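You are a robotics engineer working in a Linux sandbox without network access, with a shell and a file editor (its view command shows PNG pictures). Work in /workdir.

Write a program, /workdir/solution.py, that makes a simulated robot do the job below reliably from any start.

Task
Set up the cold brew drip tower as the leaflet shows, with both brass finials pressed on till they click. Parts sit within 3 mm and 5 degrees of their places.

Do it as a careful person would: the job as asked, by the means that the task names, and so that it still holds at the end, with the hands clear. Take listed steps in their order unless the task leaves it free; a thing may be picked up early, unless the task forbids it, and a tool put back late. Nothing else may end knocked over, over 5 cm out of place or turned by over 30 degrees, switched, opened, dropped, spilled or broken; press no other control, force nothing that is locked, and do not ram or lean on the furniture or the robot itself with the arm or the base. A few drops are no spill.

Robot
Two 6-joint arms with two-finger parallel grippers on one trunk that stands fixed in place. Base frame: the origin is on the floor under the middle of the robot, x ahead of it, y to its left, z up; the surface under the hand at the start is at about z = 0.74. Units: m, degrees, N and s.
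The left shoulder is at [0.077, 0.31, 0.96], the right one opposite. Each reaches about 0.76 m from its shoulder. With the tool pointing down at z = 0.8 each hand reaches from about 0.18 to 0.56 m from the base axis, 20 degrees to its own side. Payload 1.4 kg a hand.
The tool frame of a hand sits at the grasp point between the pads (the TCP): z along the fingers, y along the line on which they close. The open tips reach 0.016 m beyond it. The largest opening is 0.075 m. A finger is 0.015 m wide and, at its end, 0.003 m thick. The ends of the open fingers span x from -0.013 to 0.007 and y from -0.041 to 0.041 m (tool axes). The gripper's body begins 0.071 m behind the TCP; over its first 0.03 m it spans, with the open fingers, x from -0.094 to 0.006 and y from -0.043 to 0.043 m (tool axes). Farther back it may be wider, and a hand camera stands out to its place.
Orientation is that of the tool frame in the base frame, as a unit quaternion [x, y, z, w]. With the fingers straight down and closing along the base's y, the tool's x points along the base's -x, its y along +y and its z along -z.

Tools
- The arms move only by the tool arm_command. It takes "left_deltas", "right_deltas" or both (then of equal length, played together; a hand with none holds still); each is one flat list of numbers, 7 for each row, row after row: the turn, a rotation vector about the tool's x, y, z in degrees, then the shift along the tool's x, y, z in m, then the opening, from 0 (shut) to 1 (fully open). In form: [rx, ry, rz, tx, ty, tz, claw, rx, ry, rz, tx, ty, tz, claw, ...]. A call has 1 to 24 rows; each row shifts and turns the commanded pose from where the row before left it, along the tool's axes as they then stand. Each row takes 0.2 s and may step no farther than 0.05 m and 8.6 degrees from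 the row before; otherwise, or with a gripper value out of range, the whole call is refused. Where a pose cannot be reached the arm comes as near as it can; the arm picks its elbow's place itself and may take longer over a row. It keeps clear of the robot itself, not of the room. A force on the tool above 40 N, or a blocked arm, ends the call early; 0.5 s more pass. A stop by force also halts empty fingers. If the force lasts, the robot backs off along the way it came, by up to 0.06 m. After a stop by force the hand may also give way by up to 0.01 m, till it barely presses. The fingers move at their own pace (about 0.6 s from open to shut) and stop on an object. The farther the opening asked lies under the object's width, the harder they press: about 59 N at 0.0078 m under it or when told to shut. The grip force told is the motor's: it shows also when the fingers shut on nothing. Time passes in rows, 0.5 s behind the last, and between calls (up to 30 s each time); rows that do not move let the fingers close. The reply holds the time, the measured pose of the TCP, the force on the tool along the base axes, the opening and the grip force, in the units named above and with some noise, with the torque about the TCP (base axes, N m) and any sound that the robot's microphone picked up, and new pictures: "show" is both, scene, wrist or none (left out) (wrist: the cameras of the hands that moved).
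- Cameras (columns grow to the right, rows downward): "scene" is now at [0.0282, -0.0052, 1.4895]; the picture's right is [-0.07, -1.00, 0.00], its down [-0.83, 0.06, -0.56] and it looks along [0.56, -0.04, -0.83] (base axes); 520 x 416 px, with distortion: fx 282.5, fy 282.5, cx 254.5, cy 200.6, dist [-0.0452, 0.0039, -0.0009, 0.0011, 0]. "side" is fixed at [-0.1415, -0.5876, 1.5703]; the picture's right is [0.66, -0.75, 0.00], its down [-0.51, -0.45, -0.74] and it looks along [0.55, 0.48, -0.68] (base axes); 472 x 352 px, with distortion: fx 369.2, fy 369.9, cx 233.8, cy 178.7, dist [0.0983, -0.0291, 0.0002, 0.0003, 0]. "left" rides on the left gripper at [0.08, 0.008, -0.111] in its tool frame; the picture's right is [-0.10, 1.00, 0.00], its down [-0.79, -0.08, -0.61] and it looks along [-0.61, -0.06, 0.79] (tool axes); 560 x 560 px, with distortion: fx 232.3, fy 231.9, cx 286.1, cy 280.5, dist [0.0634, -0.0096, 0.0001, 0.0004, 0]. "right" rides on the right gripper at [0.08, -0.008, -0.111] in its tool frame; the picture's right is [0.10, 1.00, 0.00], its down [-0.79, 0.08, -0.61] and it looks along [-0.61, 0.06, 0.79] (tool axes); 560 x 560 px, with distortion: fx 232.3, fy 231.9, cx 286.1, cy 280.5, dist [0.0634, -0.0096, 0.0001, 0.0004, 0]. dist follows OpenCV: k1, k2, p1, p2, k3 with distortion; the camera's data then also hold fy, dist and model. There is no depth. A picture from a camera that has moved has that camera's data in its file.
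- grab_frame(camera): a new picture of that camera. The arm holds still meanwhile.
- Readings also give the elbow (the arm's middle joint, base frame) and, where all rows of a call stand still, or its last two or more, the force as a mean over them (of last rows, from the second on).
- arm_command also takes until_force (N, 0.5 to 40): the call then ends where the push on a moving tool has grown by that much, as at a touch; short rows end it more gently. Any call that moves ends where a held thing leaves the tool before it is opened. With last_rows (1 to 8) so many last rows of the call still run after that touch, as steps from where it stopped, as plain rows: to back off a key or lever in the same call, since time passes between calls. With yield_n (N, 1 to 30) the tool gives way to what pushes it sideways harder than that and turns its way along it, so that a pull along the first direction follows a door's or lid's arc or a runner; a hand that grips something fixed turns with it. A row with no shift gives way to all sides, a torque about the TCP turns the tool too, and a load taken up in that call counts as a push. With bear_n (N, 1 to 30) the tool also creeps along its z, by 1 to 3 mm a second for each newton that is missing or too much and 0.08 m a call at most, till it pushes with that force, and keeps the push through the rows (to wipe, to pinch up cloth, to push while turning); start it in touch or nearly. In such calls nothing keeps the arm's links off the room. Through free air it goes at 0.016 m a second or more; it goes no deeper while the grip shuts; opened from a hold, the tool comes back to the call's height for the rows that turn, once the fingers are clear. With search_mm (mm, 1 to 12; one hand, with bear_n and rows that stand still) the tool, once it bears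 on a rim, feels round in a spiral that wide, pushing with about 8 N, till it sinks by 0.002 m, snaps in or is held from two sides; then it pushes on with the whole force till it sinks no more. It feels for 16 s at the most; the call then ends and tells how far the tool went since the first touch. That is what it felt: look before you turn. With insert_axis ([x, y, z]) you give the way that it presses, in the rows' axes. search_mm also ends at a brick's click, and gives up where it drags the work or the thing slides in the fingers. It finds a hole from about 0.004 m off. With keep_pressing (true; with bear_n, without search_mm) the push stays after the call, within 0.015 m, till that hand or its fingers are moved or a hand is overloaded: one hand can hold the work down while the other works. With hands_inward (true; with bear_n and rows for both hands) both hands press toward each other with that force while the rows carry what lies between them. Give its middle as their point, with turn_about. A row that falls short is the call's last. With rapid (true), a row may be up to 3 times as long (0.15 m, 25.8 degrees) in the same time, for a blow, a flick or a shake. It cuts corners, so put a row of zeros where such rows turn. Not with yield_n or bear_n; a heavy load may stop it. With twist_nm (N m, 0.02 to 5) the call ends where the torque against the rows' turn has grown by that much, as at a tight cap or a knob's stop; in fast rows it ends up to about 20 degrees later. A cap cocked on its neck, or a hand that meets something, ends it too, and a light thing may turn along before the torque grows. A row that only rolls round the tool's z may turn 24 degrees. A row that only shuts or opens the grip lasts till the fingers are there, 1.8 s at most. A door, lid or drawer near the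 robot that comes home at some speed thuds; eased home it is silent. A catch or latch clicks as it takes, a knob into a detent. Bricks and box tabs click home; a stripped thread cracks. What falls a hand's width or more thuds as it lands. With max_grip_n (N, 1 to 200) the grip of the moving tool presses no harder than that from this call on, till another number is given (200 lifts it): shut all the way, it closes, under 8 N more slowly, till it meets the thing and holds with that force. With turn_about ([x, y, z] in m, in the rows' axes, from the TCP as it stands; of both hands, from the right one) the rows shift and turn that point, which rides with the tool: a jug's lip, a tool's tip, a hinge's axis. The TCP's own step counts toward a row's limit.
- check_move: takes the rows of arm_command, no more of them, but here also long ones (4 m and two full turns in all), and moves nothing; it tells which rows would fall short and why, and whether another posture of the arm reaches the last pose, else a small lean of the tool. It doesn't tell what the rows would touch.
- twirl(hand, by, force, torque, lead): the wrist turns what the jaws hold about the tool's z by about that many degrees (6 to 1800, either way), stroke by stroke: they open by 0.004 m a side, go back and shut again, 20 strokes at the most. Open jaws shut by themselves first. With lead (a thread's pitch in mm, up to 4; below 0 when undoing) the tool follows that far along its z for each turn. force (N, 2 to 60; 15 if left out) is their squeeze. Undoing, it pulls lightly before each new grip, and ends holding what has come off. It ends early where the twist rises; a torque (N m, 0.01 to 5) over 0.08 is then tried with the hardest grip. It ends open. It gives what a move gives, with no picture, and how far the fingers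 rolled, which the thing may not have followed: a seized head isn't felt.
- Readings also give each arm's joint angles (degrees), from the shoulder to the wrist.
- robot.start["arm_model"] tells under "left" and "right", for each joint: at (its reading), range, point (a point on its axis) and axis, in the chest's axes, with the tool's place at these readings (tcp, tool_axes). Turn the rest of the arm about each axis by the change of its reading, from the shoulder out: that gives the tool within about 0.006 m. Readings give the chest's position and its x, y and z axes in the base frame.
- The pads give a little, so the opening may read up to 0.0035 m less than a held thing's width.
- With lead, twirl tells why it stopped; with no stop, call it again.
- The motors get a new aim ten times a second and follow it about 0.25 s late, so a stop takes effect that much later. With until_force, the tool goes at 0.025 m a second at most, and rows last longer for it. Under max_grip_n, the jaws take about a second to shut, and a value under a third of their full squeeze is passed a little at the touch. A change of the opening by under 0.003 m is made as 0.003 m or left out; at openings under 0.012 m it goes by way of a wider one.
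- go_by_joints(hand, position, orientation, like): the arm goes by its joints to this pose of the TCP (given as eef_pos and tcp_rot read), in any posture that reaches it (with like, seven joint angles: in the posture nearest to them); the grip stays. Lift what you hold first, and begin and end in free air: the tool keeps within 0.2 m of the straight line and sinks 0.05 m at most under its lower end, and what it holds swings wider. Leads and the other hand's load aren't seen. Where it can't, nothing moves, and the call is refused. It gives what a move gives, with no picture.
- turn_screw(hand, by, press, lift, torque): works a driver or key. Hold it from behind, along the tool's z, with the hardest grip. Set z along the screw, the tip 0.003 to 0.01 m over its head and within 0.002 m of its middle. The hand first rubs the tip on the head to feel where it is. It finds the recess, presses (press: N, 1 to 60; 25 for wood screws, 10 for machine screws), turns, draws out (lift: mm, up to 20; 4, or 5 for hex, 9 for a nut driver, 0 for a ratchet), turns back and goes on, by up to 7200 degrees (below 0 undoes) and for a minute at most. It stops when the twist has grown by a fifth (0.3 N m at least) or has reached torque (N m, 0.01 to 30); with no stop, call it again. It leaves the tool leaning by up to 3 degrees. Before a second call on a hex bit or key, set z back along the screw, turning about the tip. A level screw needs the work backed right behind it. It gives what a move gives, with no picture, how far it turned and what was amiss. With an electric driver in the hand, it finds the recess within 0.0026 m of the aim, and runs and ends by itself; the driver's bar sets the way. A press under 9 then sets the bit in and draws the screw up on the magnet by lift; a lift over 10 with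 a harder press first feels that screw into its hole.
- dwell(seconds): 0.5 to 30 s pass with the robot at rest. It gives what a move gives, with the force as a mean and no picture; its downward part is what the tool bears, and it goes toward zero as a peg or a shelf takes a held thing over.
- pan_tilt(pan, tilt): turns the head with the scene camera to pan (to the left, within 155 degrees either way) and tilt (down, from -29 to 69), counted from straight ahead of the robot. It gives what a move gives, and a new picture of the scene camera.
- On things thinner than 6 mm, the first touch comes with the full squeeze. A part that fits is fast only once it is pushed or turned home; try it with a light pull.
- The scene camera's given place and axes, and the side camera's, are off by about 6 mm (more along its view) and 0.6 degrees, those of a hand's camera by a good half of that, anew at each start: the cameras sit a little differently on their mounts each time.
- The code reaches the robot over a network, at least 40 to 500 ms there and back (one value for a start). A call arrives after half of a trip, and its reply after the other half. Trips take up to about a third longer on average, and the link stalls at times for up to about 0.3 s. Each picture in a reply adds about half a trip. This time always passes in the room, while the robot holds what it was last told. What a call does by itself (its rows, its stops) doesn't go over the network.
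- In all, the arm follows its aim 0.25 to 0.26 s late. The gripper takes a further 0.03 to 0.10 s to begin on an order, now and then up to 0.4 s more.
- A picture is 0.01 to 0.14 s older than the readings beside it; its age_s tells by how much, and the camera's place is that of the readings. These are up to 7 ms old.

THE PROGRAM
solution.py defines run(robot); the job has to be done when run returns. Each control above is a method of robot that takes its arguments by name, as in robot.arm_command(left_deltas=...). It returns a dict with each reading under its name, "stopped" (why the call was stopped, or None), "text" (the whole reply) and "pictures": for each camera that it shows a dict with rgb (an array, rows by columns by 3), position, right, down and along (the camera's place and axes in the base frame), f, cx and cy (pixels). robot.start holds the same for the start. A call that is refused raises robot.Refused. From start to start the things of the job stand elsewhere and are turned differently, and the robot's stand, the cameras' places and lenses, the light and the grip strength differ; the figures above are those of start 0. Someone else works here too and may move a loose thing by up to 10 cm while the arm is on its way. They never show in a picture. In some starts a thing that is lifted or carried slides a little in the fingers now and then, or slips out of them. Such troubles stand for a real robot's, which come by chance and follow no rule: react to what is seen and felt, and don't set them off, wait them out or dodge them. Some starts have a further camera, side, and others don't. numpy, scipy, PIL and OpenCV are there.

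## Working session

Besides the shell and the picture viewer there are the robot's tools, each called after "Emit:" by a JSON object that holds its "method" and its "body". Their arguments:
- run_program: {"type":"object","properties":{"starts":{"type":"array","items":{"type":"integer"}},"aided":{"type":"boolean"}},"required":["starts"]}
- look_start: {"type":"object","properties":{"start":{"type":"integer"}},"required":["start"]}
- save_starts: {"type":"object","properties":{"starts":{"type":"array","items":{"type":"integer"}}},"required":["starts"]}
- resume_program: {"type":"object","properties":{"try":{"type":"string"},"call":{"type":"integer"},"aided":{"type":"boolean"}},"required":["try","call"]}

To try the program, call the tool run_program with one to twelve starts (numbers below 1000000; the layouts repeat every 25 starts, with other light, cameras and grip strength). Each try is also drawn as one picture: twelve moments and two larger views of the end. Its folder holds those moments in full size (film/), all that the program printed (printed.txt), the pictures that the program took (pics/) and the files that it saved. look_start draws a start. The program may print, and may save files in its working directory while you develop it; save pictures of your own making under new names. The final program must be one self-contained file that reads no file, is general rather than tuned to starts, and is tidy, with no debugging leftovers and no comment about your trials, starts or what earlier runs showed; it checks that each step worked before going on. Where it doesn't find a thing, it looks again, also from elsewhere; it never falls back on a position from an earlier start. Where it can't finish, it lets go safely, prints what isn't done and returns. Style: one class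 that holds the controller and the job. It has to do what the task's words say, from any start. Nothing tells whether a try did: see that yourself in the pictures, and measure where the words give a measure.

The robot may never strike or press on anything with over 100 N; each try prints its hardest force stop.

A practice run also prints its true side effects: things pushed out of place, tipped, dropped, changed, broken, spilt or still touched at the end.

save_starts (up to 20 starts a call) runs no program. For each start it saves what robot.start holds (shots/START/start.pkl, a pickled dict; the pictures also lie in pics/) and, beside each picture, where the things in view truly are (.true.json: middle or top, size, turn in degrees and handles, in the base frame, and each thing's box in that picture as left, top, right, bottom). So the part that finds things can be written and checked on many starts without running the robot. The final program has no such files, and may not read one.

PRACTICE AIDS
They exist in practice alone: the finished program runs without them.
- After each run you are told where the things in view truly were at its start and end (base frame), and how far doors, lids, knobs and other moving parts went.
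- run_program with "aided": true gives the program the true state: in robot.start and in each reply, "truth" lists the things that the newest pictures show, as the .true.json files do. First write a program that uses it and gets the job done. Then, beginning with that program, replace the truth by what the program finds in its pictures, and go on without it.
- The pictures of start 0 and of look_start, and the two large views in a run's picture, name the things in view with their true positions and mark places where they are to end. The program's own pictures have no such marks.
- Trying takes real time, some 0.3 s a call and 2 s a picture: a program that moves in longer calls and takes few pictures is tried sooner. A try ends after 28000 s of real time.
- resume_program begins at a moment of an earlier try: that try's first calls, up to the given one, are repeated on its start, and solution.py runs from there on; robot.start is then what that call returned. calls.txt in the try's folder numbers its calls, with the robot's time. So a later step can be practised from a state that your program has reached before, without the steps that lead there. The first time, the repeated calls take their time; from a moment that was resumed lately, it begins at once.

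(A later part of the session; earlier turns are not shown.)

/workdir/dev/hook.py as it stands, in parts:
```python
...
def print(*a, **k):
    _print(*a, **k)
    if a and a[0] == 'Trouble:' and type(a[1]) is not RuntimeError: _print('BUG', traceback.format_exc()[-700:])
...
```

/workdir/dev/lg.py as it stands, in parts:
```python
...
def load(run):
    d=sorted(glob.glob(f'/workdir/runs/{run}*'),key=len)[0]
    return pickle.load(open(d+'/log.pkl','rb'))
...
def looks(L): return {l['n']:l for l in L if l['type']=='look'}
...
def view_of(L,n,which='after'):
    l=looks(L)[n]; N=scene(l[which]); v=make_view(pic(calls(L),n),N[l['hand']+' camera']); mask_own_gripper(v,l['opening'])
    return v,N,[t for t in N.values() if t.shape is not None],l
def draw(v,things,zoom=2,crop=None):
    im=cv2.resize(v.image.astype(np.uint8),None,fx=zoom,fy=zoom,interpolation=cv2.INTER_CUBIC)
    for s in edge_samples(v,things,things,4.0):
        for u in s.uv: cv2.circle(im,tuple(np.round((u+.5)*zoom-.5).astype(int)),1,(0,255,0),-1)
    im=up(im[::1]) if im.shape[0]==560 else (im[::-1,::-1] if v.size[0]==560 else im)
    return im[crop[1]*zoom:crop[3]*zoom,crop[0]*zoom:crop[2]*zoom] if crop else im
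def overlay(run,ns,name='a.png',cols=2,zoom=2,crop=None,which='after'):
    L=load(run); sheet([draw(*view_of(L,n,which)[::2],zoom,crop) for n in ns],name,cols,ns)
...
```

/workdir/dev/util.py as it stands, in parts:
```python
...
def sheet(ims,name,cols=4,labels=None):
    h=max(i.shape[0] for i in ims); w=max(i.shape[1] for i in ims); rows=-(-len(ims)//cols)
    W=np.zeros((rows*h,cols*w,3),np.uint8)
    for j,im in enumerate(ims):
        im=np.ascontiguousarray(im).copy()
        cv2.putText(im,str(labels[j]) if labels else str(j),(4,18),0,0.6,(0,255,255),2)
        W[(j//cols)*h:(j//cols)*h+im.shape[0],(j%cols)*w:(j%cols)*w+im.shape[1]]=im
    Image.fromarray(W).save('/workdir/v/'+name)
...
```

View /workdir/v/a.png

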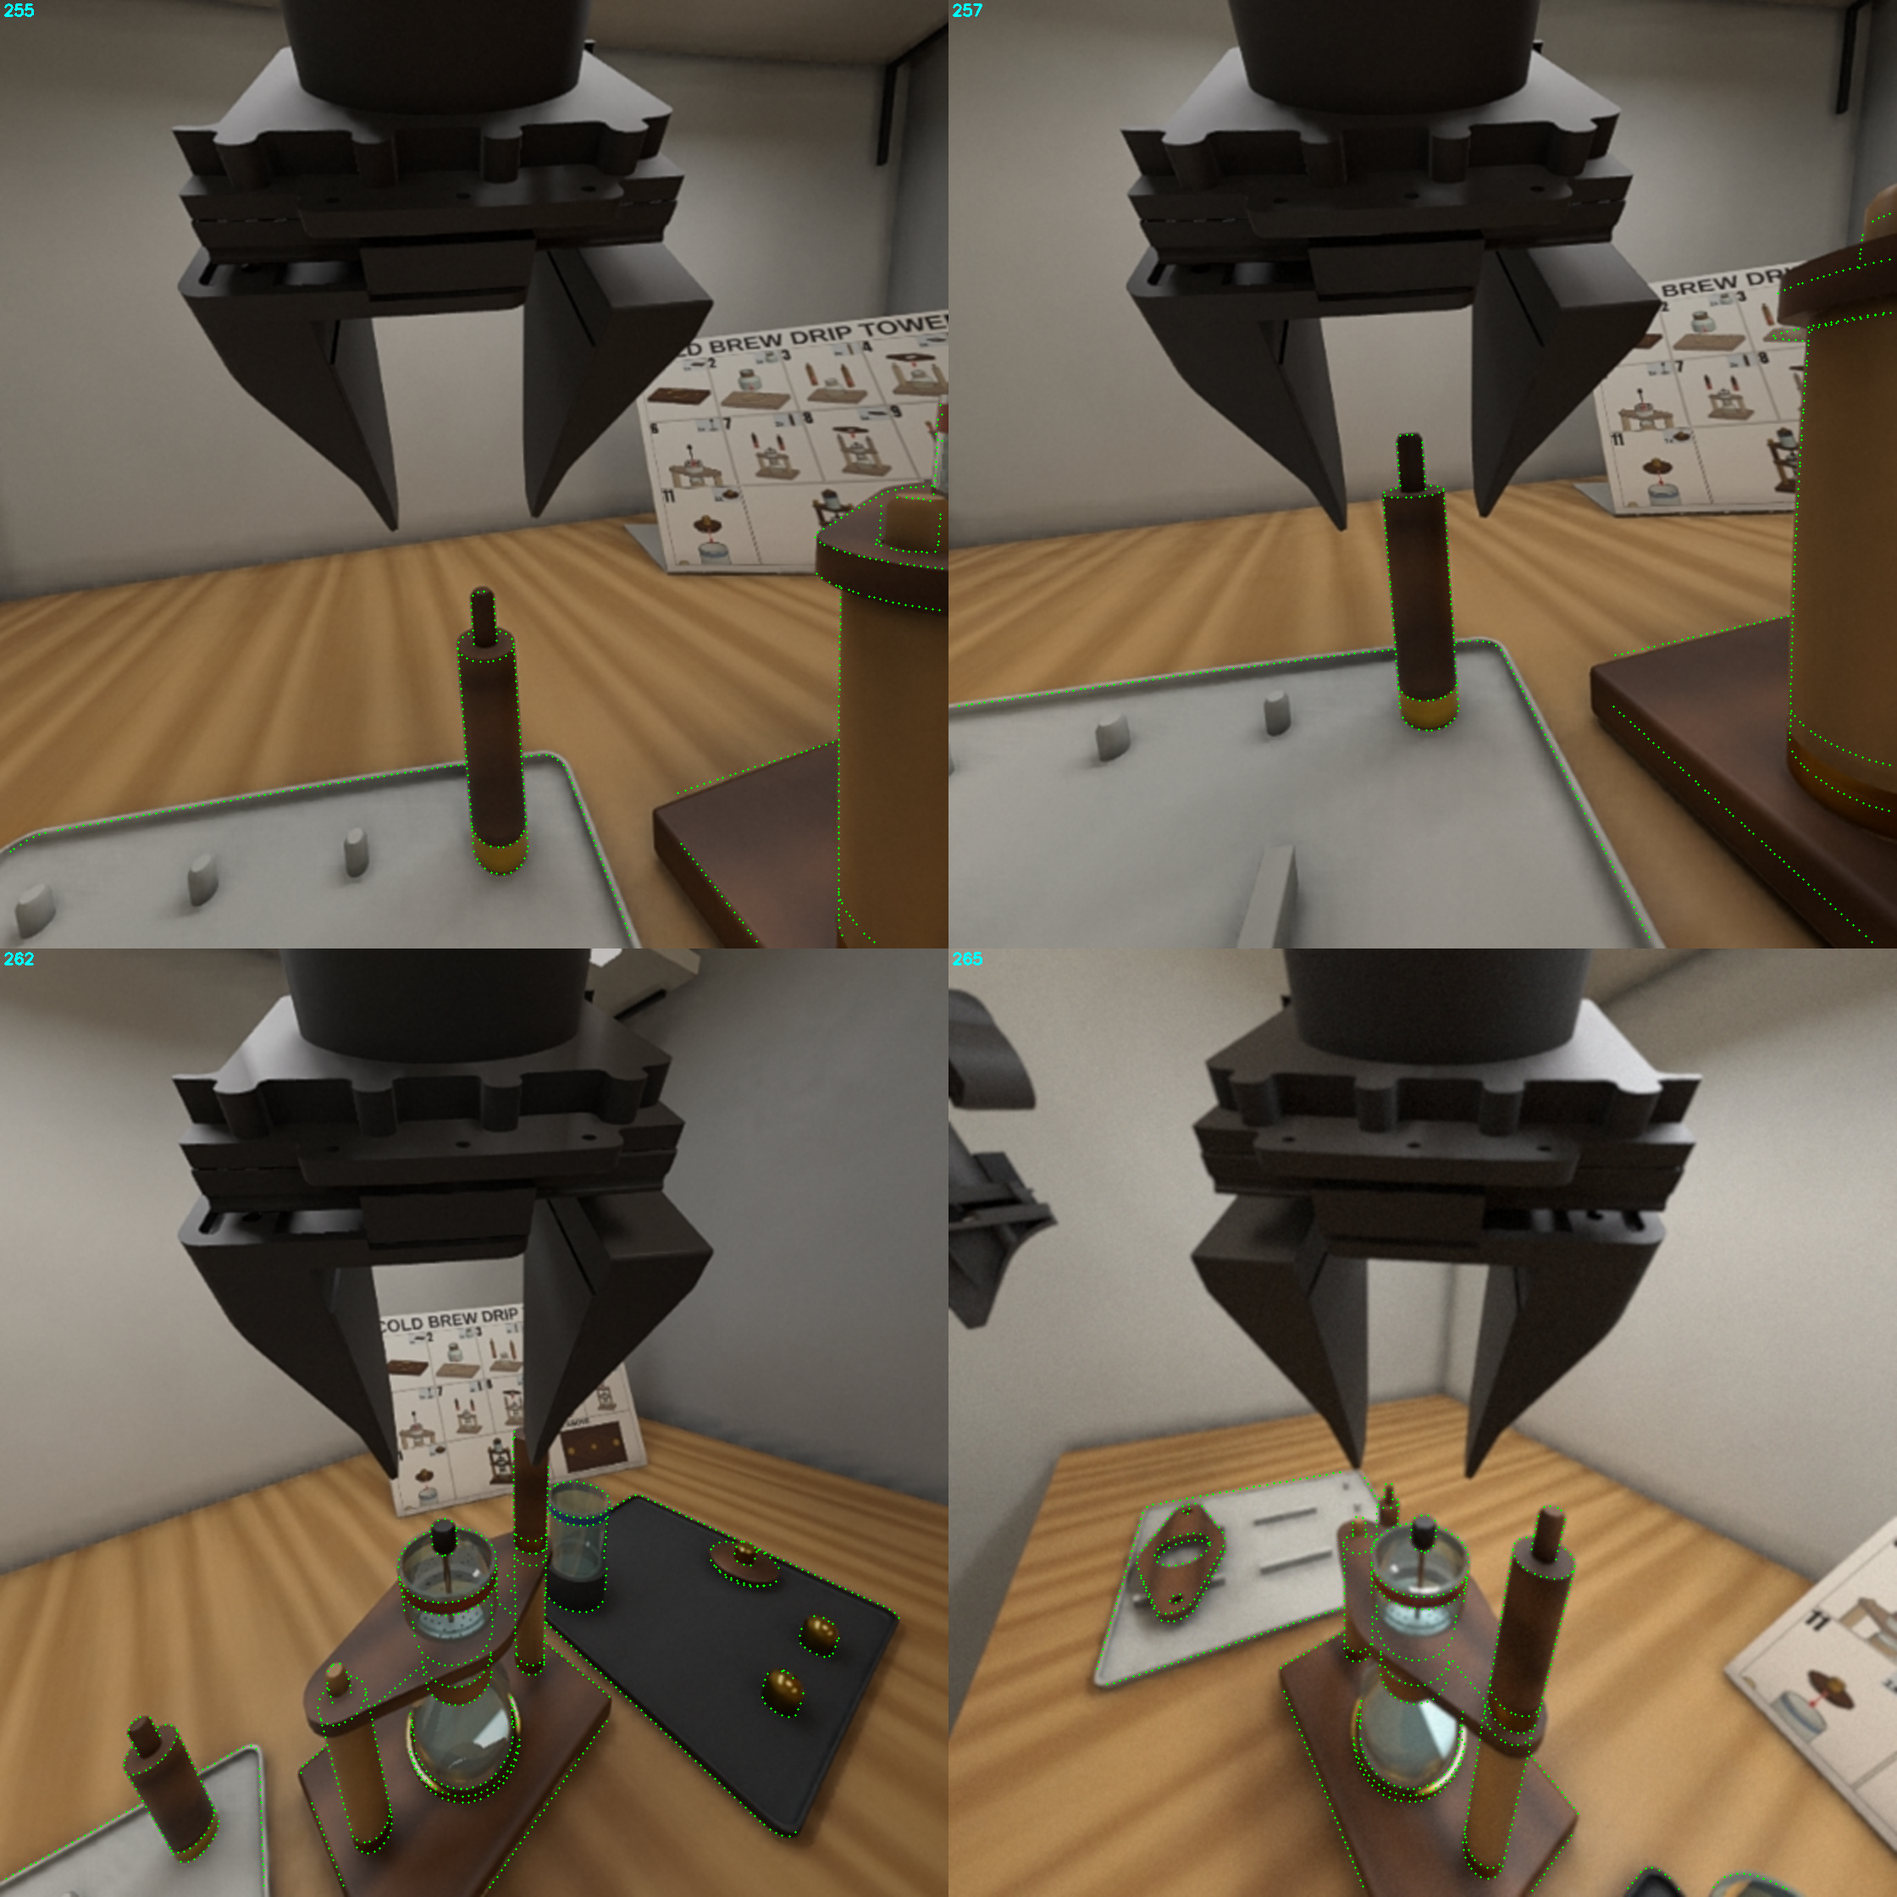

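```bash
cd /workdir; grep -v '^\s*$' runs/025_start91/printed.txt | awk '/^PLAN/{n++} n==2' | grep -v "until_force': 15} F.*stop None" | cut -c1-200 | head -50
```

```text
PLAN #36 t65.0 long pillar 0 left pitch 45 at 0 0 70 az -12->-58 to seat cost 0.4 cpu 0.9
 #38 look l scene 0.86 dhand 1.6 2.2 -3.2 long pillar 0 m 0.84/173 cpu 0.6
 #40 look l scene 0.87 dhand 0.7 1.0 0.1 long pillar 0 m 0.85/173 cpu 0.6
 #42 look l scene 0.90 dhand 0.6 0.5 -0.4 long pillar 0 m 0.90/176 cpu 0.6
  #44 t80.4 left {'max_grip_n': 200} F [-0.7, -0.1, -0.5] open 22.4 grip 56.7 stop None []
 #46 look l scene 0.88 dhand 0.0 0.0 -0.9 long pillar 0 m 0.82/103 slid 0.1 0.1 -0.2 -0.0 0.1 0.0 cpu 0.6
 #49 look l scene 0.73 dhand 6.1 4.3 -3.3 long pillar 0 m 0.68/93 slid -0.1 0.0 -0.0 0.0 0.2 -0.0 at 7.4 -67.3 70.3 tilt -0.3 -1.3 | true mid 7 -68 foot 70 tilt 1 cpu 0.6
 #51 look l scene 0.71 dhand 0.7 -0.0 -0.3 long pillar 0 m 0.69/105 slid 0.1 0.1 0.0 0.1 -0.7 -0.1 at -0.2 -76.1 40.3 tilt -0.1 0.4 | true mid -0 -75 foot 41 tilt 1 cpu 0.7
 #53 look l scene 0.72 dhand 0.0 -0.1 0.3 long pillar 0 m 0.69/104 slid 0.0 0.0 0.0 0.0 -0.5 -0.0 at 0.3 -76.9 41.9 tilt -0.2 0.9 | true mid 1 -76 foot 42 tilt 1 cpu 0.7
 #55 look l scene 0.72 dhand -0.1 0.1 -0.1 long pillar 0 m 0.67/103 slid -0.0 -0.0 -0.0 0.0 -0.1 -0.0 at 0.7 -75.7 40.7 tilt -0.2 0.2 | true mid 1 -75 foot 41 tilt 0 cpu 0.1
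 #57 look l scene 0.72 dhand 0.0 -0.2 0.1 long pillar 0 m 0.69/103 slid 0.1 0.0 0.0 -0.0 0.1 0.0 at 0.4 -74.8 40.1 tilt 0.0 0.1 | true mid 1 -75 foot 40 tilt 0 cpu 0.1
 #59 look l scene 0.72 dhand -1.0 1.5 -0.3 long pillar 0 m 0.72/92 slid 0.0 0.0 -0.0 0.0 0.1 -0.0 at -2.9 -71.5 33.0 tilt 0.1 0.0 | true mid -0 -75 foot 33 tilt 0 cpu 0.1
 #61 look l scene 0.73 dhand 0.1 -1.2 -1.4 long pillar 0 m 0.69/102 slid -0.1 -0.0 -0.0 0.0 -0.2 -0.0 at 1.0 -76.8 41.0 tilt 0.1 0.1 | true mid 1 -76 foot 41 tilt 0 cpu 0.1
 #63 look l scene 0.73 dhand 0.6 -0.1 1.0 long pillar 0 m 0.69/102 slid 0.1 0.1 0.0 0.1 -0.3 -0.1 at -0.0 -74.5 42.6 tilt -0.2 0.2 | true mid -0 -74 foot 43 tilt 1 cpu 0.1
 #65 look l scene 0.72 dhand -0.9 1.4 0.4 long pillar 0 m 0.71/93 slid 0.1 -0.1 -0.0 -0.1 0.2 0.1 at -2.7 -71.7 33.7 tilt -0.3 0.1 | true mid -0 -75 foot 34 tilt 1 cpu 0.1
 #67 look l scene 0.72 dhand 0.8 -1.6 -0.8 long pillar 0 m 0.69/102 slid -0.1 0.1 -0.0 0.1 -0.1 -0.1 at 1.4 -77.5 41.8 tilt -0.0 0.2 | true mid 1 -77 foot 42 tilt 1 cpu 0.1
 #69 look l scene 0.73 dhand 0.5 0.2 0.9 long pillar 0 m 0.71/102 slid -0.0 -0.1 -0.0 -0.1 0.2 0.1 at 0.3 -74.8 42.9 tilt 0.1 -0.2 | true mid 0 -75 foot 43 tilt 1 cpu 0.1
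 #71 look l scene 0.72 dhand -1.7 1.4 -0.1 long pillar 0 m 0.72/92 slid 0.1 0.0 -0.0 -0.0 0.1 0.0 at -3.2 -70.7 32.4 tilt 0.1 -0.3 | true mid -0 -75 foot 33 tilt 1 cpu 0.1
 #73 look l scene 0.71 dhand 0.5 0.0 0.2 long pillar 0 m 0.68/102 slid -0.1 -0.1 0.0 0.0 -0.2 -0.0 at -1.0 -71.7 40.9 tilt 0.1 -0.1 | true mid 0 -77 foot 41 tilt 1 cpu 0.1
 #75 look l scene 0.68 dhand 0.7 0.6 -0.4 long pillar 0 m 0.72/103 slid 0.1 -0.1 0.0 -0.1 -0.1 0.1 at 0.4 -74.0 43.1 tilt 0.2 0.1 | true mid 2 -78 foot 44 tilt 1 cpu 0.1
 #77 look l scene 0.68 dhand 0.0 0.3 0.4 long pillar 0 m 0.73/102 slid -0.0 0.1 -0.0 0.0 0.1 -0.0 at -0.3 -74.6 41.4 tilt -0.1 -0.3 | true mid 1 -80 foot 42 tilt 1 cpu 0.1
 #79 look l scene 0.69 dhand -0.8 -0.9 -0.0 long pillar 0 m 0.66/103 slid 0.2 0.1 0.0 0.1 0.2 -0.1 at 2.0 -79.8 35.2 tilt -0.5 0.7 | true mid 3 -84 foot 36 tilt 1 cpu 0.1
 #81 look l scene 0.71 dhand -0.1 0.5 -1.2 long pillar 0 m 0.69/103 slid -0.0 -0.1 -0.0 -0.0 -0.0 0.0 at -1.0 -73.5 37.7 tilt 0.1 -0.5 | true mid 1 -79 foot 38 tilt 2 cpu 0.1
Trouble: the long pillar does not go down onto its place
REVIEW #82 lost []
 #88 look l scene 0.73 dhand 0.9 -1.2 1.0 long pillar 0 m 0.68/104 slid -0.1 -0.1 -0.1 -0.1 0.3 0.1 at 4.4 -77.5 75.2 tilt 0.1 -0.4 | true mid 4 -78 foot 76 tilt 1 cpu 0.1
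 #90 look l scene 0.72 dhand 0.1 -0.8 0.1 long pillar 0 m 0.69/101 slid -0.2 0.1 -0.0 0.1 0.2 -0.1 at -0.9 -74.7 39.0 tilt 0.4 -0.3 | true mid -1 -75 foot 39 tilt 1 cpu 0.1
 #92 look l scene 0.73 dhand -0.1 0.3 -0.5 long pillar 0 m 0.69/103 slid 0.0 -0.0 -0.0 -0.0 -0.2 -0.0 at 0.3 -75.3 41.0 tilt -0.0 0.1 | true mid 0 -75 foot 41 tilt 1 cpu 0.1
 #94 look l scene 0.71 dhand -1.2 1.3 0.4 long pillar 0 m 0.69/93 slid 0.0 0.0 -0.0 -0.0 0.1 0.0 at -1.9 -72.5 34.4 tilt -0.1 0.2 | true mid -0 -76 foot 35 tilt 1 cpu 0.1
 #96 look l scene 0.73 dhand 0.7 0.1 0.2 long pillar 0 m 0.69/91 slid 0.0 0.0 -0.0 0.1 0.1 -0.1 at -2.8 -73.0 31.7 tilt 0.2 -0.1 | true mid 0 -77 foot 32 tilt 1 cpu 0.1
 #98 look l scene 0.71 dhand 0.2 -0.8 -0.2 long pillar 0 m 0.72/79 slid 0.2 0.1 0.1 0.1 0.1 -0.1 at -2.4 -74.4 25.9 tilt 0.5 -0.4 | true mid -0 -77 foot 26 tilt 2 cpu 0.1
 #100 look l scene 0.74 dhand -0.1 -1.1 -0.1 long pillar 0 m 0.72/73 slid -0.1 -0.1 -0.0 0.0 -0.2 -0.0 at -1.0 -76.3 22.1 tilt 0.3 -0.0 | true mid 0 -77 foot 22 tilt 2 cpu 0.1
  #101 t161.3 left {'max_grip_n': 6} F [-2.2, 3.1, 0.3] open 23.2 grip 9.5 stop None []
  #102 t162.5 left {} F [-3.0, 3.0, 0.1] open 27.2 grip 0.0 stop None []
  #103 t163.7 left {} F [-2.2, 2.9, 0.2] open 46.2 grip 0.2 stop None []
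 #105 look l scene 0.73 dhand -1.1 -0.4 -0.5 long pillar 0 m 0.74/165 at -0.6 -75.1 21.9 tilt 0.1 0.0 | true mid -0 -75 foot 22 tilt 0 cpu 0.1
REVIEW #105 lost []
```

```bash
cd /workdir; grep -v '^\s*$' runs/025_start92/printed.txt | awk '/^PLAN/{n++} n==12||n==13' | grep -v "until_force': 15} F.*stop None" | cut -c1-190 | head -90
```

```text
PLAN #361 t618.0 finial 12 right pitch 60 at 0 0 13 az -91->24 to seat cost 17.8 cpu 0.6
 #363 look r scene 0.82 dhand 1.2 -1.5 -1.6 finial 12 m 0.86/24 cpu 0.5
 #365 look r scene 0.79 dhand 0.7 0.9 0.5 finial 12 m 0.85/36 cpu 0.5
 #367 look r scene 0.87 dhand -0.2 -0.5 -1.0 finial 12 m 0.71/43 cpu 0.5
  #369 t640.7 right {'max_grip_n': 200} F [-2.2, 0.2, 0.7] open 23.2 grip 54.4 stop None []
 #371 look r scene 0.50 dhand -10.1 4.2 -11.9 finial 12 m 0.80/35 slid 0.1 0.2 0.8 0.0 0.4 -0.1 cpu 0.6
 #374 look r scene 0.83 dhand -0.0 -0.7 -0.5 finial 12 m 0.84/34 slid -0.1 -0.4 -0.0 0.1 0.0 0.0 at -2.5 -77.9 301.4 tilt 1.1 -0.4 | true mid -0 -75 foot 301 tilt 1 cpu 0.1
 #376 look r scene 0.81 dhand -0.2 -0.6 0.7 finial 12 m 0.82/34 slid 0.0 0.0 -0.0 0.0 -0.0 -0.1 at 0.8 -76.0 265.8 tilt -0.3 0.0 | true mid 3 -73 foot 266 tilt 1 cpu 0.2
 #378 look r scene 0.83 dhand -0.8 -1.1 -0.2 finial 12 m 0.83/34 slid -0.0 -0.0 -0.0 -0.0 0.0 0.0 at -0.4 -76.8 263.1 tilt -0.3 0.0 | true mid 2 -72 foot 263 tilt 1 cpu 0.1
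 #380 look r scene 0.82 dhand 0.1 0.2 0.1 finial 12 m 0.83/34 slid 0.0 0.0 0.0 0.0 0.0 -0.0 at 0.6 -75.8 264.9 tilt -0.3 -0.0 | true mid 3 -71 foot 265 tilt 1 cpu 0.1
 #382 look r scene 0.81 dhand -0.6 0.2 0.4 finial 12 m 0.70/22 slid 0.1 -0.1 0.1 -0.0 0.0 0.1 at 1.9 -74.2 259.2 tilt -0.7 -0.1 | true mid 5 -70 foot 259 tilt 1 cpu 0.1
 #384 look r scene 0.81 dhand 0.1 0.6 -1.1 finial 12 m 0.69/22 slid -0.0 -0.1 0.0 0.0 0.0 0.0 at -0.1 -75.4 262.5 tilt 0.3 0.1 | true mid 2 -70 foot 263 tilt 0 cpu 0.1
 #385 look r scene 0.82 dhand 0.0 0.1 0.0 finial 12 m 0.83/33 slid -0.0 -0.0 0.0 -0.0 -0.0 0.0 at 0.3 -75.2 262.6 tilt 0.4 -0.1 | true mid 2 -70 foot 263 tilt 0 cpu 0.1
 #387 look r scene 0.81 dhand 0.6 -1.0 0.4 finial 12 m 0.83/33 slid 0.0 0.0 0.0 -0.0 0.0 0.0 at -0.8 -75.4 263.3 tilt 0.5 0.0 | true mid 1 -71 foot 263 tilt 0 cpu 0.2
 #389 look r scene 0.81 dhand -1.0 0.6 0.5 finial 12 m 0.70/22 slid 0.1 -0.0 0.1 -0.0 0.0 0.1 at 0.2 -74.5 259.1 tilt -0.3 -0.2 | true mid 3 -70 foot 259 tilt 1 cpu 0.2
 #391 look r scene 0.82 dhand 0.4 0.4 -0.6 finial 12 m 0.84/33 slid -0.1 0.0 -0.1 0.0 -0.0 -0.0 at 0.2 -74.2 263.1 tilt 0.1 0.0 | true mid 2 -70 foot 263 tilt 0 cpu 0.2
 #393 look r scene 0.81 dhand 1.0 -0.7 0.3 finial 12 m 0.84/33 slid 0.0 -0.0 -0.0 0.0 -0.0 -0.0 at 0.9 -76.7 265.5 tilt 0.2 0.3 | true mid 2 -72 foot 266 tilt 0 cpu 0.2
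 #395 look r scene 0.82 dhand -0.1 -0.4 0.0 finial 12 m 0.84/33 slid -0.0 -0.0 -0.0 -0.0 0.0 0.0 at -0.4 -74.5 263.8 tilt -0.1 -0.1 | true mid 1 -70 foot 264 tilt 1 cpu 0.1
 #397 look r scene 0.82 dhand -2.0 1.3 0.1 finial 12 m 0.71/21 slid 0.1 -0.1 0.1 -0.0 0.0 0.1 at 0.1 -74.0 259.2 tilt -1.4 -0.6 | true mid 3 -69 foot 259 tilt 2 cpu 0.2
 #399 look r scene 0.81 dhand 0.9 -0.3 0.1 finial 12 m 0.83/33 slid -0.1 0.1 -0.1 0.0 -0.0 -0.1 at -0.4 -74.9 263.1 tilt 0.5 0.1 | true mid 2 -70 foot 263 tilt 0 cpu 0.2
 #401 look r scene 0.82 dhand 0.6 -0.7 -0.2 finial 12 m 0.84/33 slid 0.0 0.0 0.0 -0.0 0.0 -0.0 at -0.3 -75.7 263.2 tilt 0.2 0.4 | true mid 1 -71 foot 263 tilt 0 cpu 0.2
 #403 look r scene 0.82 dhand -1.9 0.7 -0.0 finial 12 m 0.73/22 slid 0.1 -0.0 0.1 -0.0 0.0 0.1 at 0.8 -75.0 259.0 tilt -1.3 -0.2 | true mid 4 -70 foot 259 tilt 2 cpu 0.2
 #405 look r scene 0.82 dhand 1.2 0.5 -0.2 finial 12 m 0.83/33 slid -0.1 0.0 -0.1 0.0 -0.0 -0.1 at -0.7 -75.4 262.3 tilt 0.3 0.2 | true mid 1 -71 foot 262 tilt 0 cpu 0.2
Trouble: the finial does not go down onto its place
REVIEW #406 lost []
 #410 look r scene 0.82 dhand 1.5 -0.5 0.2 finial 12 m 0.85/33 slid 0.0 -0.0 0.0 0.0 -0.0 0.0 at -1.2 -76.1 294.0 tilt 0.9 0.3 | true mid 0 -72 foot 294 tilt 0 cpu 0.1
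 #412 look r scene 0.81 dhand -0.3 -0.7 0.0 finial 12 m 0.84/33 slid 0.0 -0.0 -0.0 -0.0 -0.0 0.0 at 1.5 -76.8 264.3 tilt -0.1 0.3 | true mid 3 -72 foot 264 tilt 1 cpu 0.2
 #414 look r scene 0.82 dhand -0.1 0.0 -0.1 finial 12 m 0.85/33 slid -0.0 0.0 -0.0 -0.0 -0.0 -0.0 at -0.1 -74.9 263.3 tilt -0.1 -0.1 | true mid 1 -70 foot 263 tilt 1 cpu 0.2
 #416 look r scene 0.82 dhand -1.3 0.3 0.6 finial 12 m 0.73/22 slid 0.1 -0.0 0.1 -0.0 0.1 0.1 at 1.1 -73.9 259.2 tilt -1.1 -0.4 | true mid 4 -70 foot 259 tilt 1 cpu 0.2
 #418 look r scene 0.82 dhand 0.6 0.1 -0.9 finial 12 m 0.84/33 slid -0.1 -0.0 -0.1 0.0 -0.1 -0.1 at 0.0 -74.8 262.9 tilt 0.0 0.0 | true mid 2 -70 foot 263 tilt 0 cpu 0.2
 #420 look r scene 0.82 dhand 0.7 -0.3 0.2 finial 12 m 0.84/33 slid 0.0 0.0 0.0 -0.0 0.0 0.0 at -0.8 -75.8 265.2 tilt 0.6 0.3 | true mid 1 -71 foot 265 tilt 0 cpu 0.2
 #422 look r scene 0.82 dhand -0.2 -0.4 0.0 finial 12 m 0.84/33 slid -0.0 -0.0 -0.0 0.0 -0.0 -0.0 at -0.8 -75.1 263.3 tilt -0.1 -0.0 | true mid 1 -70 foot 263 tilt 1 cpu 0.2
 #424 look r scene 0.82 dhand -1.2 0.6 0.4 finial 12 m 0.73/21 slid 0.1 -0.1 0.1 -0.0 0.0 0.1 at 0.8 -74.1 259.2 tilt -1.0 -0.4 | true mid 3 -69 foot 259 tilt 1 cpu 0.2
 #426 look r scene 0.81 dhand 0.3 1.0 -0.1 finial 12 m 0.83/34 slid -0.1 0.2 -0.0 -0.0 -0.0 -0.0 at -0.2 -74.6 262.9 tilt 0.3 0.1 | true mid 2 -70 foot 263 tilt 0 cpu 0.1
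 #428 look r scene 0.82 dhand 1.1 -1.2 0.1 finial 12 m 0.83/34 slid 0.0 -0.0 0.0 0.0 0.0 -0.0 at -0.1 -75.2 264.6 tilt 0.3 -0.1 | true mid 2 -71 foot 265 tilt 0 cpu 0.2
 #430 look r scene 0.82 dhand -1.7 0.7 0.2 finial 12 m 0.75/22 slid 0.1 -0.1 0.1 -0.0 0.0 0.1 at 1.0 -74.8 259.1 tilt -0.6 -0.4 | true mid 4 -70 foot 259 tilt 1 cpu 0.2
 #432 look r scene 0.82 dhand 1.0 -0.6 0.0 finial 12 m 0.84/34 slid -0.1 0.1 -0.1 0.0 -0.0 -0.1 at -0.0 -75.4 262.3 tilt 0.2 -0.1 | true mid 2 -71 foot 262 tilt 0 cpu 0.2
 #434 look r scene 0.82 dhand 0.2 -0.3 -0.5 finial 12 m 0.84/34 slid -0.0 0.0 -0.0 -0.0 -0.0 0.0 at -1.1 -75.9 263.3 tilt 0.3 0.2 | true mid 1 -71 foot 263 tilt 0 cpu 0.2
 #436 look r scene 0.82 dhand 0.4 0.2 0.3 finial 12 m 0.84/34 slid 0.0 0.0 0.0 0.0 0.0 -0.0 at 0.0 -75.1 265.3 tilt 0.1 0.4 | true mid 2 -71 foot 265 tilt 1 cpu 0.2
 #438 look r scene 0.82 dhand -2.0 0.7 0.0 finial 12 m 0.73/22 slid 0.1 -0.1 0.1 -0.0 0.0 0.1 at 1.8 -73.9 259.1 tilt -1.2 -0.1 | true mid 5 -69 foot 259 tilt 1 cpu 0.2
 #440 look r scene 0.82 dhand 1.1 -0.2 -0.4 finial 12 m 0.83/34 slid -0.1 0.1 -0.1 -0.0 -0.0 -0.0 at 0.0 -74.6 261.8 tilt 0.2 0.1 | true mid 2 -70 foot 262 tilt 0 cpu 0.2
Trouble: the finial does not go down onto its place
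REVIEW #441 lost []
REST #443 309 -258 751 tilt 90 cost 14.680872261769519
 #445 look r scene 0.80 dhand -2.3 -3.5 0.1 finial 12 m 0.75/22 slid 0.1 0.2 0.1 0.0 0.1 -0.1 cpu 0.5
 #447 look r scene 0.79 dhand 0.4 -0.4 -1.0 finial 12 m 0.61/34 slid -0.1 -0.1 -0.1 -0.0 -0.1 0.1 cpu 0.4
 #449 look r scene 0.76 dhand 0.0 -0.0 -0.1 finial 12 m 0.62/34 slid -0.0 -0.0 0.0 0.0 -0.0 -0.0 cpu 0.1
 #451 look r scene 0.77 dhand -0.4 0.4 -0.5 finial 12 m 0.62/34 slid -0.0 0.0 -0.0 -0.0 -0.0 0.0 cpu 0.1
 #453 look r scene 0.76 dhand 0.2 -0.1 0.3 finial 12 m 0.68/22 slid 0.1 -0.0 0.1 -0.0 0.0 0.0 cpu 0.1
  #454 t777.6 right {'max_grip_n': 6} F [6.9, 0.6, 3.0] open 21.6 grip 9.0 stop None []
  #455 t778.8 right {} F [0.7, -1.0, 0.9] open 25.5 grip 0.0 stop None []
  #456 t780.2 right {} F [-2.3, -0.4, 0.6] open 43.4 grip 0.0 stop None []
 #458 look r scene 0.78 dhand 0.3 1.0 -0.8 finial 12 m 0.69/36 cpu 0.1
REVIEW #458 lost []
PLAN #460 t785.2 finial 12 right pitch 65 at 0 0 13 az 0->23 to seat cost 12.5 cpu 0.3
 #462 look r scene 0.75 dhand 0.8 -0.6 -0.3 finial 12 m 0.75/26 cpu 0.1
 #464 look r scene 0.79 dhand -0.1 -0.1 -0.6 finial 12 m 0.62/37 cpu 0.1
 #466 look r scene 0.73 dhand -0.2 -0.8 0.1 finial 12 m 0.59/54 cpu 0.1
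  #468 t800.7 right {'max_grip_n': 200} F [0.5, 0.1, 0.8] open 21.0 grip 55.1 stop None []
 #470 look r scene 0.77 dhand 0.1 0.6 -0.3 finial 12 m 0.71/34 slid 0.2 0.2 -0.3 -0.1 -0.8 0.2 cpu 0.1
 #473 look r scene 0.85 dhand 0.8 -0.8 0.1 finial 12 m 0.80/35 slid -0.0 -0.1 0.0 -0.1 0.2 0.2 at -1.3 -78.1 297.5 tilt 1.5 0.1 | true mid -2 -79 foot 297 tilt 3 cpu 0.1
 #475 look r scene 0.83 dhand -1.0 -0.3 -0.3 finial 12 m 0.79/35 slid 0.1 0.1 0.1 -0.0 -0.1 -0.0 at -0.5 -75.6 262.4 tilt 0.1 0.4 | true mid -0 -76 foot 262 tilt 2 cpu 0.1
 #477 look r scene 0.83 dhand -0.4 -0.3 0.5 finial 12 m 0.77/34 slid -0.0 -0.0 -0.0 0.0 0.1 -0.0 at 0.2 -74.3 265.0 tilt -0.2 0.2 | true mid 1 -75 foot 265 tilt 1 cpu 0.1
 #479 look r scene 0.83 dhand 0.1 -0.1 -0.0 finial 12 m 0.78/35 slid -0.0 0.0 -0.0 -0.0 0.0 0.0 at -0.2 -74.9 264.8 tilt 0.1 -0.1 | true mid -0 -76 foot 264 tilt 1 cpu 0.1
 #481 look r scene 0.85 dhand -0.1 0.4 -0.0 finial 12 m 0.71/30 slid 0.2 0.0 0.2 -0.0 0.0 0.1 at 0.8 -74.4 253.4 tilt 0.1 -0.2 | true mid 1 -75 foot 253 tilt 1 cpu 0.1
 #483 look r scene 0.84 dhand 0.4 -0.2 -0.3 finial 12 m 0.72/29 slid -0.0 -0.0 -0.0 -0.0 0.0 0.1 at 0.5 -74.9 250.0 tilt -0.0 -0.2 | true mid 1 -76 foot 250 tilt 1 cpu 0.1
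  #484 t826.9 right {} F [1.5, -0.3, 6.3] open 21.0 grip 54.8 stop None []
 #485 look r scene 0.79 dhand 0.6 0.0 0.8 finial 12 m 0.71/26 slid -0.2 -0.0 -0.1 -0.0 0.0 0.0 at 0.6 -75.1 248.1 tilt -0.4 -0.3 | true mid 1 -76 foot 248 tilt 1 cpu 0.1
  #486 t829.3 right {} F [0.7, -0.2, 10.8] open 21.0 grip 55.2 stop None []
 #487 look r scene 0.80 dhand 0.5 0.2 0.6 finial 12 m 0.71/24 slid 0.0 -0.0 0.0 0.0 0.1 0.0 at 0.7 -74.9 248.0 tilt -1.0 -0.5 | true mid 1 -76 foot 248 tilt 0 cpu 0.8
  #488 t832.5 right {} F [0.8, -0.1, 14.6] open 21.0 grip 54.4 stop None []
 #489 look r scene 0.80 dhand 1.0 -0.0 0.5 finial 12 m 0.69/23 slid -0.0 -0.0 -0.0 0.0 0.0 0.0 at 1.2 -75.0 247.8 tilt -0.9 -0.5 | true mid 1 -76 foot 248 tilt 0 cpu 0.8
  #490 t835.6 right {} F [2.8, 0.1, 16.0] open 21.0 grip 55.4 stop None []
 #491 look r scene 0.81 dhand 0.3 -0.2 0.5 finial 12 m 0.73/24 slid -0.0 0.0 -0.0 0.0 -0.0 -0.1 at 0.3 -75.3 247.9 tilt -0.3 -0.4 | true mid -2 -76 foot 248 tilt 0 cpu 0.1
  #492 t838.1 right {} F [3.3, 1.0, 22.1] open 21.0 grip 54.7 stop None ['heard: snap']
  #493 t840.0 right {} F [-0.5, 0.4, 10.0] open 21.0 grip 55.1 stop None []
  #494 t842.0 right {} F [-1.9, 0.3, -2.4] open 21.0 grip 55.6 stop None []
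  #495 t843.2 right {'max_grip_n': 6} F [-1.8, -0.7, -2.0] open 21.6 grip 8.6 stop None []
  #496 t844.6 right {} F [1.0, 0.0, 0.8] open 25.5 grip 0.1 stop None []
  #497 t845.9 right {} F [1.8, 0.5, 1.7] open 43.7 grip 0.0 stop None []
 #499 look r scene 0.82 dhand -1.0 1.2 -0.2 finial 12 m 0.82/42 at 0.4 -75.0 247.0 tilt 0.0 -0.0 | true mid -0 -76 foot 247 tilt 0 cpu 0.1
REVIEW #499 lost []
```

```bash
cd /workdir; cat > /tmp/a.py <<'E'
import sys; sys.path.insert(0,'/workdir/dev')
from lg import *
L=load('025_start92'); K=looks(L)
ims=[]
for n in (367,371,380,382,479,481):
    v,N,things,l=view_of(L,n); ims.append(draw(v,things,4,(200,230,360,390)))
sheet(ims,'a.png',3,[367,371,380,382,479,481])
L=load('025_start91'); K=looks(L)
for n in (55,57,59,71,77,79): print(n,{k:(round(float(K[n]['match'][k]),2),c) for k,c in K[n]['count'].items() if c>=6})
overlay('025_start91',[57,59],'b.png',cols=2,zoom=2)
E
python3 /tmp/a.py | cut -c1-520
```

```text
55 {'base': (0.65, 64), 'glass tray': (0.87, 203), 'long pillar 0': (0.67, 103), 'carafe 6': (0.69, 220), 'grounds chamber 7': (0.58, 130), 'filter 8': (0.88, 19), 'water chamber 9': (0.49, 12), 'lid 10': (0.76, 7), 'finial 11': (0.73, 35), 'finial 12': (0.69, 24)}
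57 {'base': (0.65, 64), 'glass tray': (0.87, 202), 'long pillar 0': (0.69, 103), 'carafe 6': (0.7, 220), 'grounds chamber 7': (0.57, 130), 'filter 8': (0.88, 19), 'water chamber 9': (0.45, 11), 'lid 10': (0.75, 7), 'finial 11': (0.71, 35), 'finial 12': (0.64, 24)}
59 {'base': (0.65, 53), 'glass tray': (0.86, 194), 'long pillar 0': (0.72, 92), 'carafe 6': (0.72, 221), 'grounds chamber 7': (0.52, 129), 'filter 8': (0.92, 18), 'water chamber 9': (0.51, 7), 'finial 11': (0.75, 35), 'finial 12': (0.66, 25)}
71 {'base': (0.62, 52), 'glass tray': (0.88, 194), 'long pillar 0': (0.72, 92), 'carafe 6': (0.71, 221), 'grounds chamber 7': (0.53, 129), 'filter 8': (0.9, 18), 'water chamber 9': (0.56, 7), 'finial 11': (0.75, 35), 'finial 12': (0.68, 25)}
77 {'base': (0.39, 85), 'glass tray': (0.86, 212), 'long pillar 0': (0.73, 102), 'carafe 6': (0.68, 224), 'grounds chamber 7': (0.56, 136), 'filter 8': (0.88, 20), 'water chamber 9': (0.53, 14), 'lid 10': (0.67, 13), 'finial 11': (0.73, 37), 'finial 12': (0.66, 26)}
79 {'base': (0.57, 80), 'glass tray': (0.85, 206), 'long pillar 0': (0.66, 103), 'carafe 6': (0.68, 222), 'grounds chamber 7': (0.55, 139), 'filter 8': (0.89, 20), 'water chamber 9': (0.47, 13), 'lid 10': (0.74, 7), 'finial 11': (0.75, 38), 'finial 12': (0.69, 27)}
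```

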